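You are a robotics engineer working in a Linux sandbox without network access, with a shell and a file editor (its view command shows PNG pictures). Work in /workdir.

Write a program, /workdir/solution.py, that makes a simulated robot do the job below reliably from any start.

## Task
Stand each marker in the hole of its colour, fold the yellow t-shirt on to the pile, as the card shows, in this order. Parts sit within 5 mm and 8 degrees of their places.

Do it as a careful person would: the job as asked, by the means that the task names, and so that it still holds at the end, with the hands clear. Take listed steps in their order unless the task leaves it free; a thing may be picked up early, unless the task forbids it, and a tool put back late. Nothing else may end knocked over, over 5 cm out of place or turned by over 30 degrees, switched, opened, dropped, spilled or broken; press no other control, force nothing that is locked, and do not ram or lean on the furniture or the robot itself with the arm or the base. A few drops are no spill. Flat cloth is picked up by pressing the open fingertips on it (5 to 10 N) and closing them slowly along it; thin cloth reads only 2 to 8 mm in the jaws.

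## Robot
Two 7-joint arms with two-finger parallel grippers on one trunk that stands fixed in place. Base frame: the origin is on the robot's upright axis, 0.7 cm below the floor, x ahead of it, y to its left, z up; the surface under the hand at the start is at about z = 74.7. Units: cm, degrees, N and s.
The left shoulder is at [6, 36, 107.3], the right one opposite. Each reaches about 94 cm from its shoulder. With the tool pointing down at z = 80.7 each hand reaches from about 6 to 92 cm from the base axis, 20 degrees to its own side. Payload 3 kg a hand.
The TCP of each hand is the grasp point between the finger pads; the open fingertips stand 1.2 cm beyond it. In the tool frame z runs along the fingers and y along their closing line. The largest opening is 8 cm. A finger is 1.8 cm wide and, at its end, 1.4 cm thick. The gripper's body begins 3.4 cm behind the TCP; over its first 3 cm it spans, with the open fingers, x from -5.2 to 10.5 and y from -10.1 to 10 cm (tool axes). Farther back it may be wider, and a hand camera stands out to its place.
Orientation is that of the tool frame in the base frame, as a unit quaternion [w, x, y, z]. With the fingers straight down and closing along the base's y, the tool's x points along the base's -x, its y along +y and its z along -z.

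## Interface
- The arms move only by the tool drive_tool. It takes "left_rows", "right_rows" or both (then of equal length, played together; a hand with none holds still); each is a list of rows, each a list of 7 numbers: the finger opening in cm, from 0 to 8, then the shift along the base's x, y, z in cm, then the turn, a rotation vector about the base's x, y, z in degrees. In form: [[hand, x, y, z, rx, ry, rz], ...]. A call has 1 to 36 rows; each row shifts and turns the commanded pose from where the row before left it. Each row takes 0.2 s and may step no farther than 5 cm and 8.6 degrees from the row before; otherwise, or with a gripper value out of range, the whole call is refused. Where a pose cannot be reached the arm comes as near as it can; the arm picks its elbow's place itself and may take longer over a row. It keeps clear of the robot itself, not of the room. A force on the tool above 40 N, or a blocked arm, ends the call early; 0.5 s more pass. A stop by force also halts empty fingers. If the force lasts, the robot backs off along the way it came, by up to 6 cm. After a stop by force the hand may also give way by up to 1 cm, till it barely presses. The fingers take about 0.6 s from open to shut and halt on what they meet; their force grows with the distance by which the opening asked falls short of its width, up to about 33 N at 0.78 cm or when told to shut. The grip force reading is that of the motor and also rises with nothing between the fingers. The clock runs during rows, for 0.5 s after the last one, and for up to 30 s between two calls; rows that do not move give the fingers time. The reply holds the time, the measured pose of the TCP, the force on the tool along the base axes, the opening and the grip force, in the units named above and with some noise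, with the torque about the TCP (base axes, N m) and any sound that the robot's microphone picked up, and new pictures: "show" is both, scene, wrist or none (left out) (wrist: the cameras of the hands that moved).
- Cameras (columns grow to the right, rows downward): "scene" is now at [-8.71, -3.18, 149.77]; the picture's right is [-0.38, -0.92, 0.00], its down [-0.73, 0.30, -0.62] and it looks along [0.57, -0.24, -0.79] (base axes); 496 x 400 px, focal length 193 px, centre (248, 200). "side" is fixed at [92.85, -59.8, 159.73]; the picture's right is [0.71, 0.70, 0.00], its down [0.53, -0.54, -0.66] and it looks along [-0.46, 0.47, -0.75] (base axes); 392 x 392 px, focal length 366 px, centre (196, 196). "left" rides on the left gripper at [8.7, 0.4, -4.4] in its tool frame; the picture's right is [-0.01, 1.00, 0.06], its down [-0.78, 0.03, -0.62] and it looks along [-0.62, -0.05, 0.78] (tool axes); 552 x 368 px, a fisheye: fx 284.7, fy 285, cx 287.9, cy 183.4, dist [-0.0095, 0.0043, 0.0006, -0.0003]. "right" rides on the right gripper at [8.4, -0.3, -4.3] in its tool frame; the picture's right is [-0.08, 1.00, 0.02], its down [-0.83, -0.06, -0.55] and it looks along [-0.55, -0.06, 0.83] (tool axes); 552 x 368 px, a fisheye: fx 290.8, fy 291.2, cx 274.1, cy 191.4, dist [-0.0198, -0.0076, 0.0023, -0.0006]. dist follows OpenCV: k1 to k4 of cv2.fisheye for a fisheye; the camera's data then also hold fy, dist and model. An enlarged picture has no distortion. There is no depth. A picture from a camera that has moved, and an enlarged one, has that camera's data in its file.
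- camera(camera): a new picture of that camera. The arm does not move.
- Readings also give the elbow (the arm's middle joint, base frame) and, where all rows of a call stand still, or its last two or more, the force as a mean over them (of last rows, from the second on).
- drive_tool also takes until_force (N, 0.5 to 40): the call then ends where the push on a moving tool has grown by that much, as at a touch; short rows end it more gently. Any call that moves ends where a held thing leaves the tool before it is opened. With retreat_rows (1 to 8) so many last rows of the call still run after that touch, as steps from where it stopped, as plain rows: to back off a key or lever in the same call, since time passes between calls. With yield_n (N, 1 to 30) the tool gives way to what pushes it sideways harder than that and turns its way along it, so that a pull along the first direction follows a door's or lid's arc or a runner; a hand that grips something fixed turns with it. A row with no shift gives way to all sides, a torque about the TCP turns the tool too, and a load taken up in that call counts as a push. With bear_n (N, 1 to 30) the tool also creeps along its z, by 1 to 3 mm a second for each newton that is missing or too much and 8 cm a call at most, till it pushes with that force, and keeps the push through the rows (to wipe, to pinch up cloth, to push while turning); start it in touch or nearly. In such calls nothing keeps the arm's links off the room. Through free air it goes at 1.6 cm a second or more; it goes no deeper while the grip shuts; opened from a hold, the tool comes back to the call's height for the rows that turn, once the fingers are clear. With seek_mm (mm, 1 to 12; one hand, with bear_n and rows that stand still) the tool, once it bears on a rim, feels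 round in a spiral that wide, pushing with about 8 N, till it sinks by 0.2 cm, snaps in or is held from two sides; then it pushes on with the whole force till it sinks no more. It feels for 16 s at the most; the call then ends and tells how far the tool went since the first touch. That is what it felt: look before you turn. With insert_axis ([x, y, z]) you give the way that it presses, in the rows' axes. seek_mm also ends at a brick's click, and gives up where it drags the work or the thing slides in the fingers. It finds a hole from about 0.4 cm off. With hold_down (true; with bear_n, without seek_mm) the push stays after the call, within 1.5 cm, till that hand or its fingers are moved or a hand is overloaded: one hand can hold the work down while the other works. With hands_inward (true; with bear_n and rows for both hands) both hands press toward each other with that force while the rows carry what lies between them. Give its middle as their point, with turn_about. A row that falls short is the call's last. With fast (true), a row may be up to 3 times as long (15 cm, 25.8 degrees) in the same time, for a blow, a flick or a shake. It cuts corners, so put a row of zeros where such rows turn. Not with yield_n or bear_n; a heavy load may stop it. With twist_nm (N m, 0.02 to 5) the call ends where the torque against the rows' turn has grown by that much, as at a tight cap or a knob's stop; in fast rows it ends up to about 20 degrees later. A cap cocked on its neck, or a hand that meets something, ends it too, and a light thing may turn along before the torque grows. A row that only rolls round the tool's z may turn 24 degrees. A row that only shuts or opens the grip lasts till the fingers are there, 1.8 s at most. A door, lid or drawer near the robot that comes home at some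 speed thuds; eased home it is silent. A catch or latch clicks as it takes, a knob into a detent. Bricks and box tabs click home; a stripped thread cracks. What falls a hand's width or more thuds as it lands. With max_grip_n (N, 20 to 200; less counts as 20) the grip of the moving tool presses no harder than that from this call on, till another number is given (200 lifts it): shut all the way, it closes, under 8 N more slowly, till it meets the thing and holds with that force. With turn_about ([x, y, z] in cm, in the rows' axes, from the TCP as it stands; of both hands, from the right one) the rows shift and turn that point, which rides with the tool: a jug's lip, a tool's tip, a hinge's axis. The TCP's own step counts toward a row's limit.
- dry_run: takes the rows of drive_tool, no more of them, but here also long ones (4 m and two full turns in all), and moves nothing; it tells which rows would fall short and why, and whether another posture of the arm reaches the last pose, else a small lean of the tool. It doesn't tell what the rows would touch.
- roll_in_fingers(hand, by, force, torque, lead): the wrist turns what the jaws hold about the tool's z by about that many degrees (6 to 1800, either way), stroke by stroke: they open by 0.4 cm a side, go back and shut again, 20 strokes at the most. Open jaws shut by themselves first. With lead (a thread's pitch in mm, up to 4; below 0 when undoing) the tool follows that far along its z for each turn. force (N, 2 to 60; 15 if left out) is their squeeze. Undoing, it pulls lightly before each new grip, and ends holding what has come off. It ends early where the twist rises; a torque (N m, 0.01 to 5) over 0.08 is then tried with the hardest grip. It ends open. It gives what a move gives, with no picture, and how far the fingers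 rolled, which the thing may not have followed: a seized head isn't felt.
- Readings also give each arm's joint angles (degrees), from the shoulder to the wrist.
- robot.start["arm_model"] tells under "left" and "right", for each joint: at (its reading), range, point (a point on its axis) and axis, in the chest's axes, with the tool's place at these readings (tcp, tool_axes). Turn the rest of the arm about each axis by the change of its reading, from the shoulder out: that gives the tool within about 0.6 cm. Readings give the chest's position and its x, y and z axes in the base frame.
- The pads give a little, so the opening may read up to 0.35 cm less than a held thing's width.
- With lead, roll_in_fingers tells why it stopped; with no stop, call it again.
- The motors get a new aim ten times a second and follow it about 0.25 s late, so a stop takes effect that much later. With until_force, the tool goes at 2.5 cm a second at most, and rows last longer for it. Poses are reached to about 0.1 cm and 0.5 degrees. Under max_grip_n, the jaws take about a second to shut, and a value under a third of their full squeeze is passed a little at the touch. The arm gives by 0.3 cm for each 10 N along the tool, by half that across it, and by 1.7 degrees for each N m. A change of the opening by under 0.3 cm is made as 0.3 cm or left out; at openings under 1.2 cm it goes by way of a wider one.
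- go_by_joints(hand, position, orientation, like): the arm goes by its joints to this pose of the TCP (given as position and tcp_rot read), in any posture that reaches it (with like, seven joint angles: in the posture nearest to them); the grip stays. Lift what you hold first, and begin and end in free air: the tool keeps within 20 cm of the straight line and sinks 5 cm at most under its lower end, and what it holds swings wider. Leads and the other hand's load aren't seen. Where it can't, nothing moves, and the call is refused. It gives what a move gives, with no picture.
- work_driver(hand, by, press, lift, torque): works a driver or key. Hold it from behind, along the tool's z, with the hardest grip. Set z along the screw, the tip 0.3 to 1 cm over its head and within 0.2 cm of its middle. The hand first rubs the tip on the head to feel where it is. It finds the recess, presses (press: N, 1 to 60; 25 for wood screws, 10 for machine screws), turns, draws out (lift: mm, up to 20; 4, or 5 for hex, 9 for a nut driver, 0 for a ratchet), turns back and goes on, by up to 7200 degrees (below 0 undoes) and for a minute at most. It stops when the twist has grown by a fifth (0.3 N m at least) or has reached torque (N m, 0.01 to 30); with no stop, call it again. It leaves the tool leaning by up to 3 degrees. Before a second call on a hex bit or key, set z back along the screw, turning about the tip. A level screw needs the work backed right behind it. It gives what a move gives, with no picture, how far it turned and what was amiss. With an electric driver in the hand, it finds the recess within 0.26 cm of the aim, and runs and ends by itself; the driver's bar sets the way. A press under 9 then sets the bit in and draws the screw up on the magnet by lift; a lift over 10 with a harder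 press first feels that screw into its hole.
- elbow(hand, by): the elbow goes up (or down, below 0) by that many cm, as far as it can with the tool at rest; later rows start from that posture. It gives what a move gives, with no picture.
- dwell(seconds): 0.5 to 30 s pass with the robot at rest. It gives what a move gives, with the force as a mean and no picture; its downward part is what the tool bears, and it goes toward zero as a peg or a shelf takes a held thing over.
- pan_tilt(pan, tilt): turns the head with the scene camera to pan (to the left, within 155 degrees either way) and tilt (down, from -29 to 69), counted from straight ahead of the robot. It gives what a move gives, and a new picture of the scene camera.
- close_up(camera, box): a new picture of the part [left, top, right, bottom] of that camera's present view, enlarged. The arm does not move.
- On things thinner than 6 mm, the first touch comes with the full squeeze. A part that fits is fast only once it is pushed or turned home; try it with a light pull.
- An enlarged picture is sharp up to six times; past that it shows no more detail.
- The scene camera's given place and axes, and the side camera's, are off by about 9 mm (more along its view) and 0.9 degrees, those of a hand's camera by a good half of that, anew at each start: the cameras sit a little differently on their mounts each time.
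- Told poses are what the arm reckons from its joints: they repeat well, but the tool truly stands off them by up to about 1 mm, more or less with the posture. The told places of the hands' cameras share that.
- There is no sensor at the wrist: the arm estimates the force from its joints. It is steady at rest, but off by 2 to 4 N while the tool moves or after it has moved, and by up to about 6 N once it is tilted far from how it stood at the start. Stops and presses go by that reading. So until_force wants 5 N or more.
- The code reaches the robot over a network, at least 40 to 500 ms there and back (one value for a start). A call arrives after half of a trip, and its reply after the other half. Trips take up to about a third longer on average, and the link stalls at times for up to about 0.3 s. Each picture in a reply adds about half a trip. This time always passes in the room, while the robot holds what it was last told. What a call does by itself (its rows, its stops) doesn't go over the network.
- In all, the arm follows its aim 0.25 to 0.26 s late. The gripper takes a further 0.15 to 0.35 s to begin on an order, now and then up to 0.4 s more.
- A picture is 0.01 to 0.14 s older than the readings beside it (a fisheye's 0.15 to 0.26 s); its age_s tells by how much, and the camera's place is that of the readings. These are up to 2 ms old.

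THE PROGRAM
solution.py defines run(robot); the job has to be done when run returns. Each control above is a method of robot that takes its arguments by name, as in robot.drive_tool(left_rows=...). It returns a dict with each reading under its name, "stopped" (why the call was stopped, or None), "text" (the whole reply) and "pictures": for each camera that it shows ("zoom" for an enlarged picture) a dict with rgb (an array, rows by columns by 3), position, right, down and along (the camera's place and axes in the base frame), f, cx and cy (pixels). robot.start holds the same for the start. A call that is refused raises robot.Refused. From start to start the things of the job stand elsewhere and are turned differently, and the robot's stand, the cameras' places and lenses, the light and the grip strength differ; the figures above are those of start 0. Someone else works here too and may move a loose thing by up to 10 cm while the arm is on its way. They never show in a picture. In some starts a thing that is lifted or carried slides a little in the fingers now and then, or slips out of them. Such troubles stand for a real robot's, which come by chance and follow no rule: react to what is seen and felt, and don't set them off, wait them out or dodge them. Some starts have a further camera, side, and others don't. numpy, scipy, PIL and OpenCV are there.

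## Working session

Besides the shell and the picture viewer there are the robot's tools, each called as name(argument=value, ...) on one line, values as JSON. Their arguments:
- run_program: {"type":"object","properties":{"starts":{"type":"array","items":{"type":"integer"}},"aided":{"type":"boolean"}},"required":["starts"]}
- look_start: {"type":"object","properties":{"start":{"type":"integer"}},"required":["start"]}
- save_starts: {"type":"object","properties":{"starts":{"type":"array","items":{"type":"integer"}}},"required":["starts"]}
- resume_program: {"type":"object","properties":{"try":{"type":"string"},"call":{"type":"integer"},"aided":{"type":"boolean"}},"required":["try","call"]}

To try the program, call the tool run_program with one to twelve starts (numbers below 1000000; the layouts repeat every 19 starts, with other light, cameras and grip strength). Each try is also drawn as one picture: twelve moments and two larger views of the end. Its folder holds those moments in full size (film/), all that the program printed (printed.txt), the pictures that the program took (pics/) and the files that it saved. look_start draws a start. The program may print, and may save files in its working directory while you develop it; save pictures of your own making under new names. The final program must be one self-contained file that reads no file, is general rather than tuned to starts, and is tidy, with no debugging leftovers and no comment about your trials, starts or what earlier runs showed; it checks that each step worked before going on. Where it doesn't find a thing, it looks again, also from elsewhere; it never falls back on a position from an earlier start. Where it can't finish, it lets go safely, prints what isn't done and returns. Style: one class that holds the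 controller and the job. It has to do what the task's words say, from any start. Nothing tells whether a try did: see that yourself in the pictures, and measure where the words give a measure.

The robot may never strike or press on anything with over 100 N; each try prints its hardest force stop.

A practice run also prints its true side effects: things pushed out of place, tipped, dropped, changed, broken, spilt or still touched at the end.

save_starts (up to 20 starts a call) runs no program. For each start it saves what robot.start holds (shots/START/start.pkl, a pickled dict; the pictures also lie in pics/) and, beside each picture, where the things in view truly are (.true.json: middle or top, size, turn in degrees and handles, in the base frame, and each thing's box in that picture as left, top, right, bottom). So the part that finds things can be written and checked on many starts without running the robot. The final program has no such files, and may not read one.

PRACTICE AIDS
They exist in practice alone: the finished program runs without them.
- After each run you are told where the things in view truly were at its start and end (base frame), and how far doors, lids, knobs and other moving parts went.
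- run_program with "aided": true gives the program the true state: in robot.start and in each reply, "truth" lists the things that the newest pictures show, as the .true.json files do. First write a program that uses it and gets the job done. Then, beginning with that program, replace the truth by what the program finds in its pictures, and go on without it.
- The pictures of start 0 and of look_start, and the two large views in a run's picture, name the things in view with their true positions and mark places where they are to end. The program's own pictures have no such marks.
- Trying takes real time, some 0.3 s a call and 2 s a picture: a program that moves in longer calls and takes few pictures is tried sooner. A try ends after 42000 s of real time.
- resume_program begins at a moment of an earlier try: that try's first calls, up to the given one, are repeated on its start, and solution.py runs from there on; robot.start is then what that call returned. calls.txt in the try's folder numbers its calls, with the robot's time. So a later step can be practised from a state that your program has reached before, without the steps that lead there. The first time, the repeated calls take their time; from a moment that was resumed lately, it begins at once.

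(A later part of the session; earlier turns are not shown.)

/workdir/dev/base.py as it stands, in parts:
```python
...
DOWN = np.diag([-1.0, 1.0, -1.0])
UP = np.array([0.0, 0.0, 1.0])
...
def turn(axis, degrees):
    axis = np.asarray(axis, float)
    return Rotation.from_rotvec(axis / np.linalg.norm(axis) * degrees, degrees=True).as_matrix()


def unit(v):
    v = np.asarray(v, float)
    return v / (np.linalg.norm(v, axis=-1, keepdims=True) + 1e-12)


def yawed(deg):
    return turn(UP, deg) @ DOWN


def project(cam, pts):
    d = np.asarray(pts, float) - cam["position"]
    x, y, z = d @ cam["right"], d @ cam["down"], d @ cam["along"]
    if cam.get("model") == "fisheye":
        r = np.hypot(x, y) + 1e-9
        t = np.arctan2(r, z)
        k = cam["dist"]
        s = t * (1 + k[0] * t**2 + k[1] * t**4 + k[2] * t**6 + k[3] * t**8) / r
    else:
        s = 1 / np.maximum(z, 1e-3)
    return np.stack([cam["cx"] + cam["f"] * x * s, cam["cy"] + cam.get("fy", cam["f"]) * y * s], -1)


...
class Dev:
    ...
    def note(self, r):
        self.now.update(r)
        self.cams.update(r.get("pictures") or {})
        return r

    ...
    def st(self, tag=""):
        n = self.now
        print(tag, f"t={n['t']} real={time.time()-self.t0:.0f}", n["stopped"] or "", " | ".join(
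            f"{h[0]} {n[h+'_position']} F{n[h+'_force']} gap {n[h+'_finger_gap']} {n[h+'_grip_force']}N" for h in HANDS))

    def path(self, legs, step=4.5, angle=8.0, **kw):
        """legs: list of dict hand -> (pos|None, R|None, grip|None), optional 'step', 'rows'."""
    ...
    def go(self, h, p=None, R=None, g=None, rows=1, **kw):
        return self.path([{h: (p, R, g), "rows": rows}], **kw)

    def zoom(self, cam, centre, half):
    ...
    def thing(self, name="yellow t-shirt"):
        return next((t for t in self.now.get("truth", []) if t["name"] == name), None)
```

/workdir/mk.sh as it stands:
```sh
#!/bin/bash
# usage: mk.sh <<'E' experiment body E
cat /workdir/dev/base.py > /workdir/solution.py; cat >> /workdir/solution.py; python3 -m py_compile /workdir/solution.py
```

View /workdir/tmp/a.png

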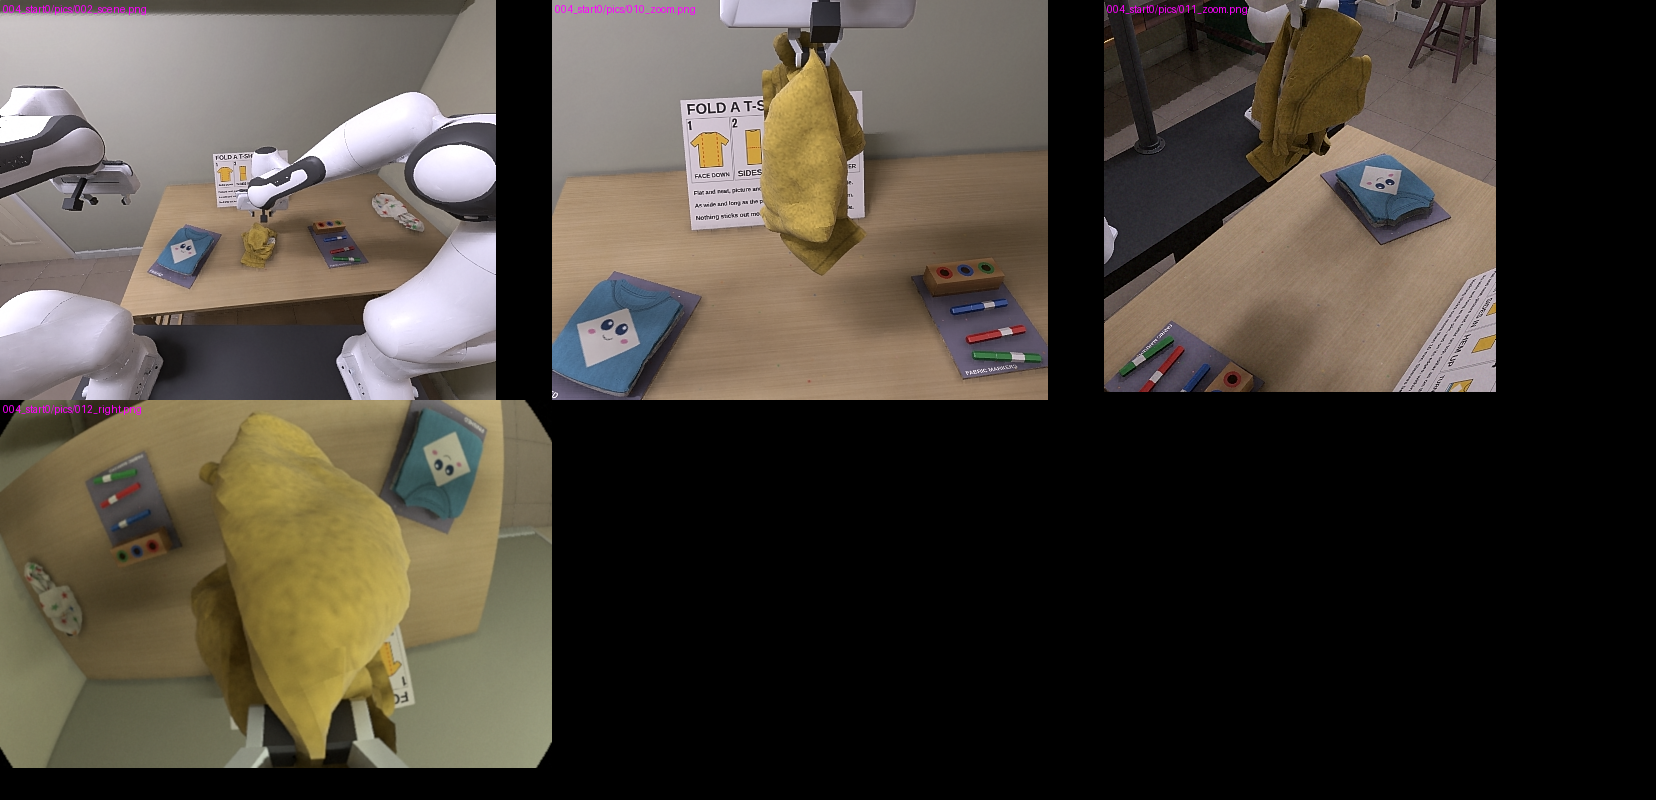

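```bash
cd /workdir; cat > dev/kin.py <<'E'
import pickle, numpy as np
from scipy.spatial.transform import Rotation
from scipy.optimize import least_squares
from base import *
M=pickle.load(open('/workdir/shots/0/start.pkl','rb'))['arm_model']
def rod(a,t):
    K=np.array([[0,-a[2],a[1]],[a[2],0,-a[0]],[-a[1],a[0],0]]); return np.eye(3)+np.sin(t)*K+(1-np.cos(t))*K@K
def fk(h,q):
    m=M[h]; R=np.eye(3); t=np.array([0,0,107.3]); P=[];A=[]
    for i in range(7):
        a=unit(m['axis'][i]); p=np.array(m['point'][i]); r=rod(a,np.radians(q[i]-m['at'][i]))
        P.append(R@p+t);A.append(R@a)
        t=t+R@(p-r@p); R=R@r
    return R@m['tcp']+t, R@np.array(m['tool_axes']).T, np.array(P),np.array(A)
def ik(h,p,R,q0,it=60):
    rg=np.array(M[h]['range']); q=np.array(q0,float)
    for k in range(it):
        t,r,P,A=fk(h,q)
        e=np.r_[(p-t)/30,Rotation.from_matrix(R@r.T).as_rotvec()]
        J=np.r_[np.cross(A,t-P).T/30,A.T]
        Ji=J.T@np.linalg.inv(J@J.T+1e-3*np.eye(6))
        g=np.maximum(0,rg[:,0]+30-q)-np.maximum(0,q-rg[:,1]+30); 
        dq=np.degrees(Ji@e)+(np.eye(7)-Ji@J)@g*(0.3 if k<it-10 else 0)
        q=np.clip(q+dq/max(1,abs(dq).max()/15),rg[:,0],rg[:,1])
    return q,np.linalg.norm(e)*30,np.minimum(q-rg[:,0],rg[:,1]-q).min()
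E
cd dev; python3 -c "
from kin import *
np.set_printoptions(precision=0,suppress=True,linewidth=200)
q0=M['right']['at']
for P in ([58,-40,84],[52,-55,84],[63,-13,84],[52,-36,84]):
  print(P)
  for az in (-135,-90,-60,-45,-30,0,30,45,60,90,135):
    s=''
    for tilt in (60,):
      R=turn(UP,az)@turn([0,1,0],-tilt)@DOWN
      q,e,m=ik('right',np.array(P),yawed(az),q0)
      q,e,m=ik('right',np.array(P),R,q,120)
      s+=f' tilt {tilt} err {e:.1f} margin {m:.0f} {q} elbow {fk(\"right\",q)[2][3]}'
    print('  ',az,s)
for P in ([35,-52,76],[45,-13,76],[50,-45,76],[38,-40,76]):
  print(P,end=' ')
  for az in (-135,-110,-90,-45,45,90,110,135):
      R=turn(UP,az)@turn([0,1,0],30)@DOWN
      q,e,m=ik('right',np.array(P),R,q0,120)
      print(f'{az}: {e:.1f}/{m:.0f}/{q[6]:.0f}',end=' | ')
  print()
"
cd ..; ./mk.sh <<'E'
def run(robot):
    d=Dev(robot)
    d.path([{'left':([30,48,120],DOWN),'right':([30,-48,120],DOWN)}])
    d.note(robot.pan_tilt(pan=0,tilt=48))
    T={t['name']:t for t in d.now['truth']}
    import json; json.dump(d.now['truth'],open('truth.json','w'))
    mb=np.array(T['marker board']['centre']); sb=np.array(T['shirt board']['centre']); s=np.array(T['yellow t-shirt']['centre']); z=mb[2]-.3
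    c=(mb+sb)/2; c[0]=50
    d.zoom('scene',mb,22); d.zoom('scene',sb,22); d.zoom('scene',c,42)
    def over(p,az,hh):
        R=turn(UP,az)@turn([0,1,0],25)@DOWN
        return (p+UP*hh-R@[8.5,0,-4.3],R)
    for az,hh in ((0,36),(75,30),(-60,30)):
        d.path([{'left':over(sb,az,hh+4),'right':over(mb,az,hh)},{'rows':1}],show='wrist')
    d.st()
    h,o=('right','left') if s[1]<0 else ('left','right')
    d.path([{h:([s[0],s[1],z+16],DOWN,5),o:([30,48 if o=='left' else -48,120],DOWN)},{h:([s[0],s[1],z+4],)},{h:(None,None,0)},{'rows':2}])
    d.go(h,[45,c[1],z+50]); d.zoom('scene',[45,c[1],z+25],42)
    d.st()
E
```

```text
[58, -40, 84]
   -135  tilt 60 err 0.0 margin 7 [ 62.  84. -73.  94.  28.  94. 112.] elbow [ 28. -12. 108.]
   -90  tilt 60 err 0.0 margin 23 [ 82.  76. -68. 126.  19.  43.  96.] elbow [ 18.  -6. 112.]
   -60  tilt 60 err 17.9 margin 0 [ -3.  23.  12. 135. -99.  58. 119.] elbow [ 26. -35. 133.]
   -45  tilt 60 err 0.0 margin 0 [ -77.   78.   73.  146. -151.  100.  119.] elbow [ 21. -65. 112.]
   -30  tilt 60 err 4.8 margin 0 [ 73.  71. -62. 150.   2. -33.  78.] elbow [ 22.  -8. 114.]
   0  tilt 60 err 23.5 margin 0 [-37.  40.  28. 155.  -3. -33. -21.] elbow [ 29. -48. 127.]
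   30  tilt 60 err 0.0 margin 5 [-86.  71.  63. 149.  -5. -28. -82.] elbow [ 15. -67. 114.]
   45  tilt 60 err 0.0 margin 38 [ -83.   54.   70.  136.   82.    9. -159.] elbow [ 17. -62. 124.]
   60  tilt 60 err 0.0 margin 42 [ -55.   30.   38.  132.   75.   43. -149.] elbow [ 22. -51. 131.]
   90  tilt 60 err 0.0 margin 57 [ -36.   33.   16.  117.   50.   69. -146.] elbow [ 27. -48. 129.]
   135  tilt 60 err 0.0 margin 51 [ -17.   47.    2.   88.   25.  100. -158.] elbow [ 34. -44. 123.]
[52, -55, 84]
   -135  tilt 60 err 0.0 margin 14 [ 58.  81. -71. 112.  25.  73. 105.] elbow [ 30. -14. 110.]
   -90  tilt 60 err 0.0 margin 27 [ 71.  72. -66. 141.  17.  19.  91.] elbow [ 23.  -9. 114.]
   -60  tilt 60 err 0.0 margin 9 [ 64.  71. -63. 153.   6. -24.  85.] elbow [ 26. -11. 114.]
   -45  tilt 60 err 8.9 margin 0 [ 57.  72. -62. 155.   2. -33.  79.] elbow [ 29. -14. 113.]
   -30  tilt 60 err 23.1 margin 0 [ 36.  53. -50. 159.   3. -33.  46.] elbow [ 33. -24. 122.]
   0  tilt 60 err 9.0 margin 0 [-101.   72.   62.  155.   -2.  -33.  -79.] elbow [  7. -68. 113.]
   30  tilt 60 err 0.0 margin 34 [ -63.   22.   28.  140.   97.   45. -158.] elbow [ 18. -51. 134.]
   45  tilt 60 err 0.0 margin 39 [ -54.   23.   16.  135.   80.   55. -153.] elbow [ 20. -51. 133.]
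   60  tilt 60 err 0.0 margin 46 [ -48.   27.    8.  128.   65.   64. -151.] elbow [ 21. -51. 132.]
   90  tilt 60 err 0.0 margin 55 [ -37.   35.   -1.  110.   44.   84. -154.] elbow [ 26. -51. 128.]
   135  tilt 60 err 0.0 margin 36 [ -19.   48.  -12.   87.   21.  106. -173.] elbow [ 33. -47. 122.]
[63, -13, 84]
   -135  tilt 60 err 12.2 margin 0 [ 40.  90. -62.  20.  34. 134. 119.] elbow [ 35. -21. 104.]
   -90  tilt 60 err 0.0 margin 11 [ 82.  83. -69.  83.  19.  82. 108.] elbow [ 18.  -6. 108.]
   -60  tilt 60 err 0.0 margin 22 [ 95.  77. -67. 109.  12.  44.  97.] elbow [ 11.  -4. 111.]
   -45  tilt 60 err 0.0 margin 24 [ 98.  75. -66. 120.   8.  24.  92.] elbow [  9.  -4. 112.]
   -30  tilt 60 err 0.8 margin 0 [ -36.   81.   75.  125. -143.  104.  119.] elbow [ 36. -48. 110.]
   0  tilt 60 err 2.8 margin 0 [ 85.  69. -60. 134.   0. -33.  70.] elbow [ 16.  -6. 115.]
   30  tilt 60 err 13.2 margin 0 [-17.  51.  38. 135.  -2. -33. -34.] elbow [ 35. -40. 122.]
   45  tilt 60 err 1.9 margin 0 [-42.  69.  60. 134.  -2. -33. -69.] elbow [ 34. -51. 115.]
   60  tilt 60 err 0.0 margin 17 [-49.  71.  61. 132. -12. -16. -72.] elbow [ 32. -55. 114.]
   90  tilt 60 err 0.0 margin 43 [ -42.   56.   57.  117.   34.   29. -121.] elbow [ 32. -50. 121.]
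   135  tilt 60 err 0.0 margin 43 [ -11.   56.   27.   81.   25.   85. -134.] elbow [ 36. -38. 119.]
[52, -36, 84]
   -135  tilt 60 err 0.0 margin 7 [ 75.  84. -74. 106.  32.  94. 112.] elbow [ 22.  -7. 108.]
   -90  tilt 60 err 0.0 margin 22 [ 95.  76. -69. 134.  24.  47.  97.] elbow [ 11.  -4. 112.]
   -60  tilt 60 err 20.2 margin 0 [  1.  18.  15. 144. -94.  61. 119.] elbow [ 23. -34. 135.]
   -45  tilt 60 err 0.1 margin 0 [ -78.   85.   73.  156. -154.  112.  119.] elbow [ 21. -65. 108.]
   -30  tilt 60 err 0.0 margin 3 [ -85.   74.   71.  159. -159.   90.  116.] elbow [ 17. -66. 114.]
   0  tilt 60 err 30.6 margin 0 [  8.  31.  -8. 169.  -1. -33.   4.] elbow [ 29. -34. 130.]
   30  tilt 60 err 3.1 margin 0 [-88.  72.  62. 160.  -5. -33. -85.] elbow [ 14. -67. 113.]
   45  tilt 60 err 0.0 margin 27 [ -62.   22.   48.  147.  108.   38. -167.] elbow [ 19. -48. 134.]
   60  tilt 60 err 0.0 margin 30 [ -42.   19.   26.  144.   88.   50. -158.] elbow [ 21. -45. 135.]
   90  tilt 60 err 0.0 margin 44 [ -27.   25.    9.  130.   58.   67. -153.] elbow [ 25. -44. 132.]
   135  tilt 60 err 0.0 margin 46 [  -9.   37.   -4.  107.   29.   93. -163.] elbow [ 31. -41. 128.]
[35, -52, 76] -135: 0.0/18/15 | -110: 0.0/21/14 | -90: 0.0/23/12 | -45: 0.0/28/3 | 45: 0.0/21/-14 | 90: 0.0/18/-14 | 110: 0.0/18/-9 | 135: 0.0/14/-29 | 
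[45, -13, 76] -135: 0.0/26/43 | -110: 0.0/38/18 | -90: 0.0/34/35 | -45: 0.0/39/40 | 45: 0.0/53/6 | 90: 0.0/46/-14 | 110: 0.0/42/-21 | 135: 0.0/37/-29 | 
[50, -45, 76] -135: 0.0/34/32 | -110: 0.0/36/33 | -90: 0.0/39/31 | -45: 0.0/49/16 | 45: 0.0/45/-21 | 90: 0.0/36/-32 | 110: 0.0/34/-32 | 135: 0.0/35/-28 | 
[38, -40, 76] -135: 0.0/17/9 | -110: 0.0/17/14 | -90: 0.0/19/15 | -45: 0.0/24/11 | 45: 0.0/23/-8 | 90: 0.0/18/-13 | 110: 0.0/16/-14 | 135: 0.0/16/-12 | 
```

run_program(starts=[3,5,8,9,11,12,15,16,17,18,20,23], aided=true)

```text
start 3: the program crashed; ended at 5 s after 2 calls; force stops 0; side effects: none; picture: runs/005_start3/film.png
truly, at the start (base frame, cm): fabric marker middle [45.9, -36.7, 74.7], turned 5.0 degrees; fabric marker middle [49.5, -37.4, 74.7], turned 7.0 degrees; fabric marker middle [41.6, -39.3, 74.7], turned 17.0 degrees; yellow t-shirt middle [41.9, 1.1, 76.3], its own corners (two of the hem, then the upper outer ends) [[45.3, 4.5, 73.6], [41.7, -0.1, 74.5], [30.0, 2.7, 73.5], [52.8, -6.1, 73.5]], the middle of its top edge [32.6, -1.7, 73.6], 23% lying open; marker board middle [49.8, -37.2, 73.7], turned -83.0 degrees; marker stand middle [58.1, -36.2, 76.1], turned -83.0 degrees; folded t-shirt middle [57.7, 28.9, 77.0]; folded t-shirt middle [58.1, 29.1, 75.0]; shirt board middle [57.6, 29.3, 73.7], turned -109.0 degrees
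truly, at the end (base frame, cm): fabric marker middle [45.9, -36.7, 74.7], turned 5.0 degrees; fabric marker middle [49.5, -37.4, 74.7], turned 7.0 degrees; fabric marker middle [41.6, -39.3, 74.7], turned 17.0 degrees; yellow t-shirt middle [41.9, 1.1, 76.3], its own corners (two of the hem, then the upper outer ends) [[45.3, 4.5, 73.6], [41.7, -0.1, 74.5], [30.0, 2.7, 73.5], [52.8, -6.1, 73.5]], the middle of its top edge [32.6, -1.7, 73.6], 23% lying open
Traceback (most recent call last):
  File "solution.py", line 129, in run
    mb=np.array(T['marker board']['centre']); sb=np.array(T['shirt board']['centre']); s=np.array(T['yellow t-shirt']['centre']); z=mb[2]-.3
                ~^^^^^^^^^^^^^^^^
KeyError: 'marker board'

start 5: the program crashed; ended at 5 s after 2 calls; force stops 0; side effects: none; picture: runs/005_start5/film.png
truly, at the start (base frame, cm): fabric marker middle [47.0, -20.9, 74.5], turned -138.0 degrees; fabric marker middle [52.1, -19.6, 74.5], turned -166.0 degrees; fabric marker middle [41.2, -21.1, 74.5], turned 24.0 degrees; yellow t-shirt middle [39.0, 18.2, 76.5], its own corners (two of the hem, then the upper outer ends) [[42.5, 23.3, 73.4], [38.1, 17.0, 74.8], [30.2, 23.1, 73.7], [48.8, 11.9, 73.4]], the middle of its top edge [31.4, 20.5, 73.4], 19% lying open; marker board middle [50.5, -19.6, 73.6], turned -86.0 degrees; marker stand middle [59.8, -19.0, 75.8], turned -86.0 degrees; folding card middle [86.7, 20.4, 86.5], turned -83.0 degrees
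truly, at the end (base frame, cm): fabric marker middle [47.0, -20.9, 74.5], turned -138.0 degrees; fabric marker middle [52.1, -19.6, 74.5], turned -166.0 degrees; fabric marker middle [41.2, -21.1, 74.5], turned 24.0 degrees; yellow t-shirt middle [39.0, 18.2, 76.5], its own corners (two of the hem, then the upper outer ends) [[42.5, 23.3, 73.4], [38.1, 17.0, 74.8], [30.2, 23.1, 73.7], [48.8, 11.9, 73.4]], the middle of its top edge [31.4, 20.5, 73.4], 19% lying open
Traceback (most recent call last):
  File "solution.py", line 129, in run
    mb=np.array(T['marker board']['centre']); sb=np.array(T['shirt board']['centre']); s=np.array(T['yellow t-shirt']['centre']); z=mb[2]-.3
                ~^^^^^^^^^^^^^^^^
KeyError: 'marker board'

start 8: the program crashed; ended at 4 s after 2 calls; force stops 0; side effects: none; picture: runs/005_start8/film.png
truly, at the start (base frame, cm): fabric marker middle [50.5, -44.1, 76.1], turned -179.0 degrees; fabric marker middle [55.4, -44.7, 76.1], turned 20.0 degrees; fabric marker middle [43.8, -46.3, 76.1], turned 21.0 degrees; yellow t-shirt middle [45.2, -5.7, 78.0], its own corners (two of the hem, then the upper outer ends) [[50.2, -1.9, 75.0], [46.0, -4.6, 75.0], [36.0, -10.5, 74.9], [54.4, -7.8, 74.9]], the middle of its top edge [43.7, -14.0, 75.1], 21% lying open; marker board middle [53.6, -43.7, 75.1], turned -78.0 degrees; marker stand middle [62.9, -41.7, 77.6], turned -78.0 degrees
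truly, at the end (base frame, cm): fabric marker middle [50.5, -44.1, 76.1], turned -179.0 degrees; fabric marker middle [55.4, -44.7, 76.1], turned 20.0 degrees; fabric marker middle [43.8, -46.3, 76.1], turned 21.0 degrees; yellow t-shirt middle [45.2, -5.7, 78.0], its own corners (two of the hem, then the upper outer ends) [[50.2, -1.9, 75.0], [46.0, -4.6, 75.0], [36.0, -10.5, 74.9], [54.4, -7.8, 74.9]], the middle of its top edge [43.7, -14.0, 75.1], 21% lying open
Traceback (most recent call last):
  File "solution.py", line 129, in run
    mb=np.array(T['marker board']['centre']); sb=np.array(T['shirt board']['centre']); s=np.array(T['yellow t-shirt']['centre']); z=mb[2]-.3
                ~^^^^^^^^^^^^^^^^
KeyError: 'marker board'

start 9: the program crashed; ended at 4 s after 2 calls; force stops 0; side effects: none; picture: runs/005_start9/film.png
truly, at the start (base frame, cm): fabric marker middle [50.0, -42.1, 74.6], turned -20.0 degrees; fabric marker middle [55.1, -42.1, 74.6], turned -16.0 degrees; fabric marker middle [42.8, -40.5, 74.6], turned 3.0 degrees; yellow t-shirt middle [53.7, -5.3, 75.8], its own corners (two of the hem, then the upper outer ends) [[62.1, -8.1, 73.4], [56.7, -5.4, 73.4], [48.7, 6.6, 73.3], [57.3, -11.8, 73.3]], the middle of its top edge [44.4, -0.5, 73.8], 22% lying open; marker board middle [53.0, -42.5, 73.5], turned -101.0 degrees; marker stand middle [61.8, -44.3, 76.0], turned -101.0 degrees; folded t-shirt middle [64.2, 28.4, 76.7]; folded t-shirt middle [64.6, 28.6, 74.8]; shirt board middle [64.1, 28.8, 73.5], turned -105.0 degrees; folding card middle [95.1, -9.3, 86.5], turned -82.0 degrees
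truly, at the end (base frame, cm): fabric marker middle [50.0, -42.1, 74.6], turned -20.0 degrees; fabric marker middle [55.1, -42.1, 74.6], turned -16.0 degrees; fabric marker middle [42.8, -40.5, 74.6], turned 3.0 degrees; yellow t-shirt middle [53.7, -5.3, 75.8], its own corners (two of the hem, then the upper outer ends) [[62.1, -8.1, 73.4], [56.7, -5.4, 73.4], [48.7, 6.6, 73.3], [57.3, -11.8, 73.3]], the middle of its top edge [44.4, -0.5, 73.8], 22% lying open
Traceback (most recent call last):
  File "solution.py", line 129, in run
    mb=np.array(T['marker board']['centre']); sb=np.array(T['shirt board']['centre']); s=np.array(T['yellow t-shirt']['centre']); z=mb[2]-.3
                ~^^^^^^^^^^^^^^^^
KeyError: 'marker board'

start 11: the program crashed; ended at 5 s after 2 calls; force stops 0; side effects: none; picture: runs/005_start11/film.png
truly, at the start (base frame, cm): fabric marker middle [37.8, -52.3, 75.8], turned -35.0 degrees; fabric marker middle [44.9, -52.6, 75.8], turned 171.0 degrees; fabric marker middle [33.6, -52.0, 75.8], turned -26.0 degrees; yellow t-shirt middle [45.4, -14.8, 77.6], its own corners (two of the hem, then the upper outer ends) [[41.3, -20.0, 75.6], [39.7, -19.7, 74.7], [47.7, -23.7, 74.6], [37.8, -7.4, 74.6]], the middle of its top edge [51.9, -16.8, 75.0], 19% lying open; marker board middle [43.0, -53.4, 74.8], turned -98.0 degrees; marker stand middle [51.9, -54.5, 77.1], turned -98.0 degrees; folded t-shirt middle [57.1, 19.0, 78.1]; folded t-shirt middle [57.4, 19.2, 76.1]; shirt board middle [56.9, 19.5, 74.8], turned -111.0 degrees
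truly, at the end (base frame, cm): fabric marker middle [37.8, -52.3, 75.8], turned -35.0 degrees; fabric marker middle [44.9, -52.6, 75.8], turned 171.0 degrees; fabric marker middle [33.6, -52.0, 75.8], turned -26.0 degrees; yellow t-shirt middle [45.4, -14.8, 77.6], its own corners (two of the hem, then the upper outer ends) [[41.3, -20.0, 75.6], [39.7, -19.7, 74.7], [47.7, -23.7, 74.6], [37.8, -7.4, 74.6]], the middle of its top edge [51.9, -16.8, 75.0], 19% lying open
Traceback (most recent call last):
  File "solution.py", line 129, in run
    mb=np.array(T['marker board']['centre']); sb=np.array(T['shirt board']['centre']); s=np.array(T['yellow t-shirt']['centre']); z=mb[2]-.3
                ~^^^^^^^^^^^^^^^^
KeyError: 'marker board'

start 12: the program crashed; ended at 5 s after 2 calls; force stops 0; side effects: none; picture: runs/005_start12/film.png
truly, at the start (base frame, cm): fabric marker middle [51.1, -47.6, 75.1], turned -178.0 degrees; fabric marker middle [55.5, -46.5, 75.1], turned -176.0 degrees; fabric marker middle [47.4, -50.3, 75.1], turned 177.0 degrees; yellow t-shirt middle [44.9, -10.2, 77.4], its own corners (two of the hem, then the upper outer ends) [[37.8, -13.0, 74.0], [44.4, -14.9, 74.0], [54.9, -10.4, 74.1], [34.9, -10.0, 73.9]], the middle of its top edge [42.0, -11.2, 74.1], 18% lying open; marker board middle [55.4, -46.9, 74.1], turned -69.0 degrees; marker stand middle [64.2, -43.6, 76.6], turned -69.0 degrees; folded t-shirt middle [58.4, 20.8, 77.4]; folded t-shirt middle [58.6, 21.2, 75.4]; shirt board middle [58.1, 21.1, 74.1], turned -78.0 degrees
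truly, at the end (base frame, cm): fabric marker middle [51.1, -47.6, 75.1], turned -178.0 degrees; fabric marker middle [55.5, -46.5, 75.1], turned -176.0 degrees; fabric marker middle [47.4, -50.3, 75.1], turned 177.0 degrees; yellow t-shirt middle [44.9, -10.2, 77.4], its own corners (two of the hem, then the upper outer ends) [[37.8, -13.0, 74.0], [44.4, -14.9, 74.0], [54.9, -10.4, 74.1], [34.9, -10.0, 73.9]], the middle of its top edge [42.0, -11.2, 74.1], 18% lying open
Traceback (most recent call last):
  File "solution.py", line 129, in run
    mb=np.array(T['marker board']['centre']); sb=np.array(T['shirt board']['centre']); s=np.array(T['yellow t-shirt']['centre']); z=mb[2]-.3
                ~^^^^^^^^^^^^^^^^
KeyError: 'marker board'

start 15: the program crashed; ended at 5 s after 2 calls; force stops 0; side effects: none; picture: runs/005_start15/film.png
truly, at the start (base frame, cm): fabric marker middle [49.3, -47.5, 74.3], turned -12.0 degrees; fabric marker middle [54.5, -46.0, 74.3], turned -14.0 degrees; fabric marker middle [44.0, -48.2, 74.3], turned 10.0 degrees; yellow t-shirt middle [54.1, -8.5, 75.7], its own corners (two of the hem, then the upper outer ends) [[59.4, -5.2, 73.2], [53.0, -5.2, 73.2], [43.9, -5.7, 74.9], [57.6, -14.5, 73.2]], the middle of its top edge [43.6, -3.1, 73.9], 19% lying open; folded t-shirt middle [56.5, 18.6, 76.6]; folded t-shirt middle [56.8, 18.9, 74.6]; marker board middle [53.9, -47.5, 73.4], turned -83.0 degrees; shirt board middle [56.2, 18.9, 73.4], turned -87.0 degrees; marker stand middle [63.1, -46.3, 75.6], turned -83.0 degrees
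truly, at the end (base frame, cm): fabric marker middle [49.3, -47.5, 74.3], turned -12.0 degrees; fabric marker middle [54.5, -46.0, 74.3], turned -14.0 degrees; fabric marker middle [44.0, -48.2, 74.3], turned 10.0 degrees; yellow t-shirt middle [54.1, -8.5, 75.7], its own corners (two of the hem, then the upper outer ends) [[59.4, -5.2, 73.2], [53.0, -5.2, 73.2], [43.9, -5.7, 74.9], [57.6, -14.5, 73.2]], the middle of its top edge [43.6, -3.1, 73.9], 19% lying open
Traceback (most recent call last):
  File "solution.py", line 129, in run
    mb=np.array(T['marker board']['centre']); sb=np.array(T['shirt board']['centre']); s=np.array(T['yellow t-shirt']['centre']); z=mb[2]-.3
                ~^^^^^^^^^^^^^^^^
KeyError: 'marker board'

start 16: the program crashed; ended at 5 s after 2 calls; force stops 0; side effects: none; picture: runs/005_start16/film.png
truly, at the start (base frame, cm): fabric marker middle [50.7, -14.0, 75.5], turned 173.0 degrees; fabric marker middle [54.9, -13.1, 75.5], turned -15.0 degrees; fabric marker middle [45.8, -12.6, 75.5], turned -28.0 degrees; yellow t-shirt middle [45.5, 23.6, 77.2], its own corners (two of the hem, then the upper outer ends) [[56.4, 24.9, 74.4], [49.1, 25.4, 74.3], [46.4, 18.3, 74.3], [42.8, 15.2, 74.3]], the middle of its top edge [37.3, 20.4, 74.3], 23% lying open; marker board middle [54.4, -13.2, 74.5], turned -92.0 degrees; marker stand middle [63.5, -13.5, 76.9], turned -92.0 degrees; folding card middle [92.9, 23.0, 87.5], turned -85.0 degrees
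truly, at the end (base frame, cm): fabric marker middle [50.7, -14.0, 75.5], turned 173.0 degrees; fabric marker middle [54.9, -13.1, 75.5], turned -15.0 degrees; fabric marker middle [45.8, -12.6, 75.5], turned -28.0 degrees; yellow t-shirt middle [45.5, 23.6, 77.2], its own corners (two of the hem, then the upper outer ends) [[56.4, 24.9, 74.4], [49.1, 25.4, 74.3], [46.4, 18.3, 74.3], [42.8, 15.2, 74.3]], the middle of its top edge [37.3, 20.4, 74.3], 23% lying open
Traceback (most recent call last):
  File "solution.py", line 129, in run
    mb=np.array(T['marker board']['centre']); sb=np.array(T['shirt board']['centre']); s=np.array(T['yellow t-shirt']['centre']); z=mb[2]-.3
                ~^^^^^^^^^^^^^^^^
KeyError: 'marker board'

start 17: the program crashed; ended at 5 s after 2 calls; force stops 0; side effects: none; picture: runs/005_start17/film.png
truly, at the start (base frame, cm): fabric marker middle [48.6, -16.5, 74.6], turned -164.0 degrees; fabric marker middle [53.7, -14.5, 74.6], turned 14.0 degrees; fabric marker middle [43.9, -14.2, 74.6], turned 5.0 degrees; yellow t-shirt middle [53.7, 24.0, 76.4], its own corners (two of the hem, then the upper outer ends) [[61.6, 23.6, 73.4], [54.4, 23.5, 73.4], [49.9, 34.3, 73.4], [58.3, 15.7, 73.4]], the middle of its top edge [45.6, 27.1, 73.8], 20% lying open; marker stand middle [61.5, -16.3, 76.0], turned -95.0 degrees; marker board middle [52.4, -15.6, 73.6], turned -95.0 degrees; tea towel middle [64.3, -58.1, 75.0], its own corners [[52.2, -61.0, 73.4], [61.5, -57.1, 73.4], [71.3, -65.1, 73.4], [62.7, -47.5, 73.4]], 24% lying open
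truly, at the end (base frame, cm): fabric marker middle [48.6, -16.5, 74.6], turned -164.0 degrees; fabric marker middle [53.7, -14.5, 74.6], turned 14.0 degrees; fabric marker middle [43.9, -14.2, 74.6], turned 5.0 degrees; yellow t-shirt middle [53.7, 24.0, 76.4], its own corners (two of the hem, then the upper outer ends) [[61.6, 23.6, 73.4], [54.4, 23.5, 73.4], [49.9, 34.3, 73.4], [58.3, 15.7, 73.4]], the middle of its top edge [45.6, 27.1, 73.8], 20% lying open
Traceback (most recent call last):
  File "solution.py", line 129, in run
    mb=np.array(T['marker board']['centre']); sb=np.array(T['shirt board']['centre']); s=np.array(T['yellow t-shirt']['centre']); z=mb[2]-.3
                ~^^^^^^^^^^^^^^^^
KeyError: 'marker board'

start 18: the program crashed; ended at 6 s after 2 calls; force stops 0; side effects: none; picture: runs/005_start18/film.png
truly, at the start (base frame, cm): fabric marker middle [43.8, -33.4, 75.2], turned 12.0 degrees; fabric marker middle [47.7, -32.0, 75.2], turned 17.0 degrees; fabric marker middle [37.4, -33.1, 75.2], turned 3.0 degrees; yellow t-shirt middle [45.6, 7.0, 77.1], its own corners (two of the hem, then the upper outer ends) [[53.6, 6.3, 74.0], [43.0, 6.4, 76.2], [38.0, 12.4, 74.4], [50.9, -1.8, 74.0]], the middle of its top edge [37.2, 9.6, 74.1], 20% lying open; marker board middle [46.7, -33.1, 74.2], turned -84.0 degrees; marker stand middle [55.9, -32.1, 76.6], turned -84.0 degrees; folding card middle [90.6, 0.2, 87.1], turned -96.0 degrees
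truly, at the end (base frame, cm): fabric marker middle [43.8, -33.4, 75.2], turned 12.0 degrees; fabric marker middle [47.7, -32.0, 75.2], turned 17.0 degrees; fabric marker middle [37.4, -33.1, 75.2], turned 3.0 degrees; yellow t-shirt middle [45.6, 7.0, 77.1], its own corners (two of the hem, then the upper outer ends) [[53.6, 6.3, 74.0], [43.0, 6.4, 76.2], [38.0, 12.4, 74.4], [50.9, -1.8, 74.0]], the middle of its top edge [37.2, 9.6, 74.1], 20% lying open
Traceback (most recent call last):
  File "solution.py", line 129, in run
    mb=np.array(T['marker board']['centre']); sb=np.array(T['shirt board']['centre']); s=np.array(T['yellow t-shirt']['centre']); z=mb[2]-.3
                ~^^^^^^^^^^^^^^^^
KeyError: 'marker board'

start 20: the program crashed; ended at 5 s after 2 calls; force stops 0; side effects: none; picture: runs/005_start20/film.png
truly, at the start (base frame, cm): fabric marker middle [43.0, -49.9, 75.1], turned 23.0 degrees; fabric marker middle [47.5, -49.5, 75.1], turned 10.0 degrees; fabric marker middle [37.3, -51.4, 75.1], turned 26.0 degrees; yellow t-shirt middle [49.2, -9.8, 76.8], its own corners (two of the hem, then the upper outer ends) [[42.9, -15.3, 73.9], [47.8, -16.2, 74.6], [52.6, -17.2, 73.8], [41.6, -9.6, 73.8]], the middle of its top edge [54.4, -10.2, 73.9], 18% lying open; marker board middle [47.2, -50.6, 74.0], turned -84.0 degrees; marker stand middle [56.5, -49.7, 76.6], turned -84.0 degrees; folded t-shirt middle [46.8, 17.9, 77.3]; folded t-shirt middle [46.9, 18.3, 75.3]; shirt board middle [46.5, 18.1, 74.0], turned -61.0 degrees; folding card middle [87.4, -11.8, 87.0], turned -93.0 degrees
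truly, at the end (base frame, cm): fabric marker middle [43.0, -49.9, 75.1], turned 23.0 degrees; fabric marker middle [47.5, -49.5, 75.1], turned 10.0 degrees; fabric marker middle [37.3, -51.4, 75.1], turned 26.0 degrees; yellow t-shirt middle [49.2, -9.8, 76.8], its own corners (two of the hem, then the upper outer ends) [[42.9, -15.3, 73.9], [47.8, -16.2, 74.6], [52.6, -17.2, 73.8], [41.6, -9.6, 73.8]], the middle of its top edge [54.4, -10.2, 73.9], 18% lying open
Traceback (most recent call last):
  File "solution.py", line 129, in run
    mb=np.array(T['marker board']['centre']); sb=np.array(T['shirt board']['centre']); s=np.array(T['yellow t-shirt']['centre']); z=mb[2]-.3
                ~^^^^^^^^^^^^^^^^
KeyError: 'marker board'

start 23: the program crashed; ended at 6 s after 2 calls; force stops 0; side effects: none; picture: runs/005_start23/film.png
truly, at the start (base frame, cm): fabric marker middle [40.5, -39.8, 75.3], turned 140.0 degrees; fabric marker middle [45.9, -40.7, 75.3], turned -45.0 degrees; fabric marker middle [35.7, -38.4, 75.3], turned -23.0 degrees; yellow t-shirt middle [42.4, -0.4, 76.9], its own corners (two of the hem, then the upper outer ends) [[33.9, -0.6, 74.9], [39.2, -4.7, 74.1], [51.3, -8.7, 74.1], [35.7, 1.5, 74.1]], the middle of its top edge [48.1, -0.7, 74.7], 20% lying open; marker board middle [44.9, -40.6, 74.3], turned -96.0 degrees; marker stand middle [53.6, -41.6, 76.6], turned -96.0 degrees
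truly, at the end (base frame, cm): fabric marker middle [40.5, -39.8, 75.3], turned 140.0 degrees; fabric marker middle [45.9, -40.7, 75.3], turned -45.0 degrees; fabric marker middle [35.7, -38.4, 75.3], turned -23.0 degrees; yellow t-shirt middle [42.4, -0.4, 76.9], its own corners (two of the hem, then the upper outer ends) [[33.9, -0.6, 74.9], [39.2, -4.7, 74.1], [51.3, -8.7, 74.1], [35.7, 1.5, 74.1]], the middle of its top edge [48.1, -0.7, 74.7], 20% lying open
Traceback (most recent call last):
  File "solution.py", line 129, in run
    mb=np.array(T['marker board']['centre']); sb=np.array(T['shirt board']['centre']); s=np.array(T['yellow t-shirt']['centre']); z=mb[2]-.3
                ~^^^^^^^^^^^^^^^^
KeyError: 'marker board'
```

```bash
cd /workdir; cat >> dev/base.py <<'E'


def top_view(cam, lo, hi, z, res):
    """Rows run toward the robot (-x), columns to its right (-y)."""
    xs = np.arange(hi[0], lo[0], -res); ys = np.arange(hi[1], lo[1], -res)
    X, Y = np.meshgrid(xs, ys, indexing="ij")
    uv = project(cam, np.stack([X, Y, np.full_like(X, z)], -1)).astype(np.float32)
    return cv2.remap(cam["rgb"], uv[..., 0], uv[..., 1], cv2.INTER_LINEAR), X, Y
E
cat > dev/util.py <<'E'
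import json,glob,sys,os
import numpy as np, cv2
from PIL import Image
def load(f):
    f=f.replace('.png','')
    c=json.load(open(f+'.json'))
    for k in ('position','right','down','along','dist'):
        if k in c: c[k]=np.array(c[k],float)
    c['rgb']=np.array(Image.open(f+'.png').convert('RGB'))
    return c
def sheet(ims,n,out='/workdir/tmp/a.png',labels=None):
    ims=[np.dstack([i]*3) if i.ndim==2 else i for i in ims]
    h=max(i.shape[0] for i in ims);w=max(i.shape[1] for i in ims)
    M=np.zeros((h*((len(ims)+n-1)//n),w*min(n,len(ims)),3),np.uint8)
    for k,i in enumerate(ims):
        M[k//n*h:k//n*h+i.shape[0],k%n*w:k%n*w+i.shape[1]]=i
        if labels: cv2.putText(M,str(labels[k]),(k%n*w+2,k//n*h+12),0,.42,(255,255,255),1)
    Image.fromarray(M).save(out)
E
cd dev; python3 -c "
from util import *; from base import *
ims=[];L=[]
for f in sorted(glob.glob('../runs/005*/pics/002_scene.png')):
    c=load(f); ims.append(top_view(c,(10,-90),(110,85),74.5,.4)[0]);L.append(f.split('/')[2])
sheet(ims,4,labels=L)
"
```

```text
(no output)
```

View /workdir/tmp/a.png

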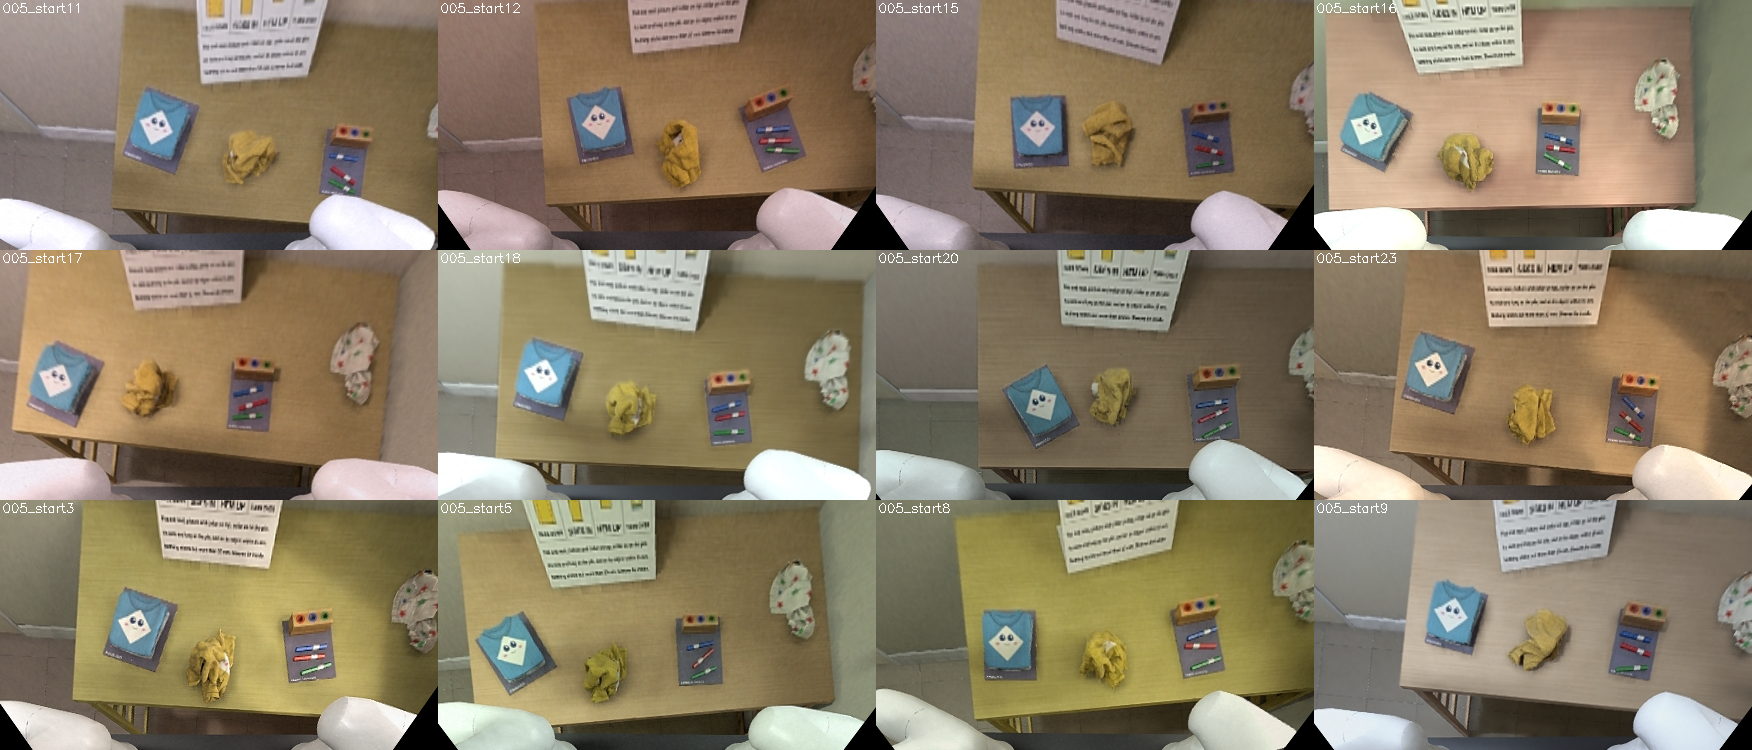

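```bash
cd /workdir; cat >> dev/base.py <<'E'


def coarse(c, z=74.0):
    im, X, Y = top_view(c, (25, -80), (85, 85), z, 0.4)
    r, g, b = np.moveaxis(im.astype(np.float32) + 6, -1, 0)
    lab, n = ndimage.label((b > 1.3 * r) & (g > 1.15 * r))
    pile = ndimage.binary_fill_holes(lab == 1 + np.argmax(np.bincount(lab.ravel())[1:]))
    P = np.array([X[pile].mean(), Y[pile].mean(), z])
    box = lambda m, k: ndimage.uniform_filter(m.astype(np.float32), k).clip(0)
    s = box((g > 1.2 * r) & (g > 1.1 * b), 70) ** .3 * box((b > 1.35 * r) & (b > 1.15 * g), 70) ** .3 * box(b > .93 * g, 45)
    s[np.hypot(X - P[0], Y - P[1]) < 40] = 0
    i = np.unravel_index(np.argmax(ndimage.gaussian_filter(s, 5)), s.shape)
    P = c["position"] + (P - c["position"]) * (1 - 4.5 / 77); P[2] = z
    return P, np.array([X[i] + 2, Y[i], z])
E
cd dev; python3 -c "
from util import *; from base import *
for f in sorted(glob.glob('../runs/005*/pics/002_scene.png')):
    print(f.split('/')[2],np.round(coarse(load(f)))[:,:2].tolist())
"
cd ..; ./mk.sh <<'E'
def run(robot):
    d=Dev(robot)
    s=np.array(d.thing()['centre']); z=d.thing('marker board')['foot_top_z'][0]
    d.path([{'left':([30,48,120],DOWN),'right':([30,-48,120],DOWN)}])
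    d.note(robot.pan_tilt(pan=0,tilt=48))
    sb,mb=coarse(d.cams['scene'],z)
    c=(mb+sb)/2; c[0]=50
    T=[]
    for p,h in ((mb,22),(sb,22),(c,42)):
        d.zoom('scene',p,h); T+=d.now['truth']
    import json; json.dump(T,open('truth.json','w'))
    def over(p,az,hh):
        R=turn(UP,az)@turn([0,1,0],25)@DOWN
        return (p+UP*hh-R@[8.5,0,-4.3],R)
    for az,hh in ((0,36),(75,30),(-60,30)):
        d.path([{'left':over(sb,az,hh+4),'right':over(mb,az,hh)},{'rows':1}],show='wrist')
    a=time.time()-d.t0; ta=d.now['t']
    h,o=('right','left') if s[1]<0 else ('left','right')
    d.path([{h:([s[0],s[1],z+16],DOWN,5),o:([30,48 if o=='left' else -48,120],DOWN)},{h:([s[0],s[1],z+4],)},{h:(None,None,0)},{'rows':2}])
    d.go(h,[45,c[1],z+50]); d.zoom('scene',[45,c[1],z+25],42)
    print(round(a),ta,round(time.time()-d.t0),d.now['t'],time.strftime('%X'))
E
```

```text
005_start11 [[57.0, 20.0], [43.0, -52.0]]
005_start12 [[59.0, 20.0], [57.0, -50.0]]
005_start15 [[56.0, 19.0], [54.0, -48.0]]
005_start16 [[56.0, 59.0], [53.0, -13.0]]
005_start17 [[56.0, 57.0], [51.0, -15.0]]
005_start18 [[57.0, 40.0], [46.0, -31.0]]
005_start20 [[47.0, 18.0], [47.0, -51.0]]
005_start23 [[60.0, 36.0], [46.0, -42.0]]
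005_start3 [[57.0, 29.0], [51.0, -39.0]]
005_start5 [[48.0, 53.0], [50.0, -19.0]]
005_start8 [[51.0, 31.0], [55.0, -44.0]]
005_start9 [[61.0, 28.0], [53.0, -43.0]]
```

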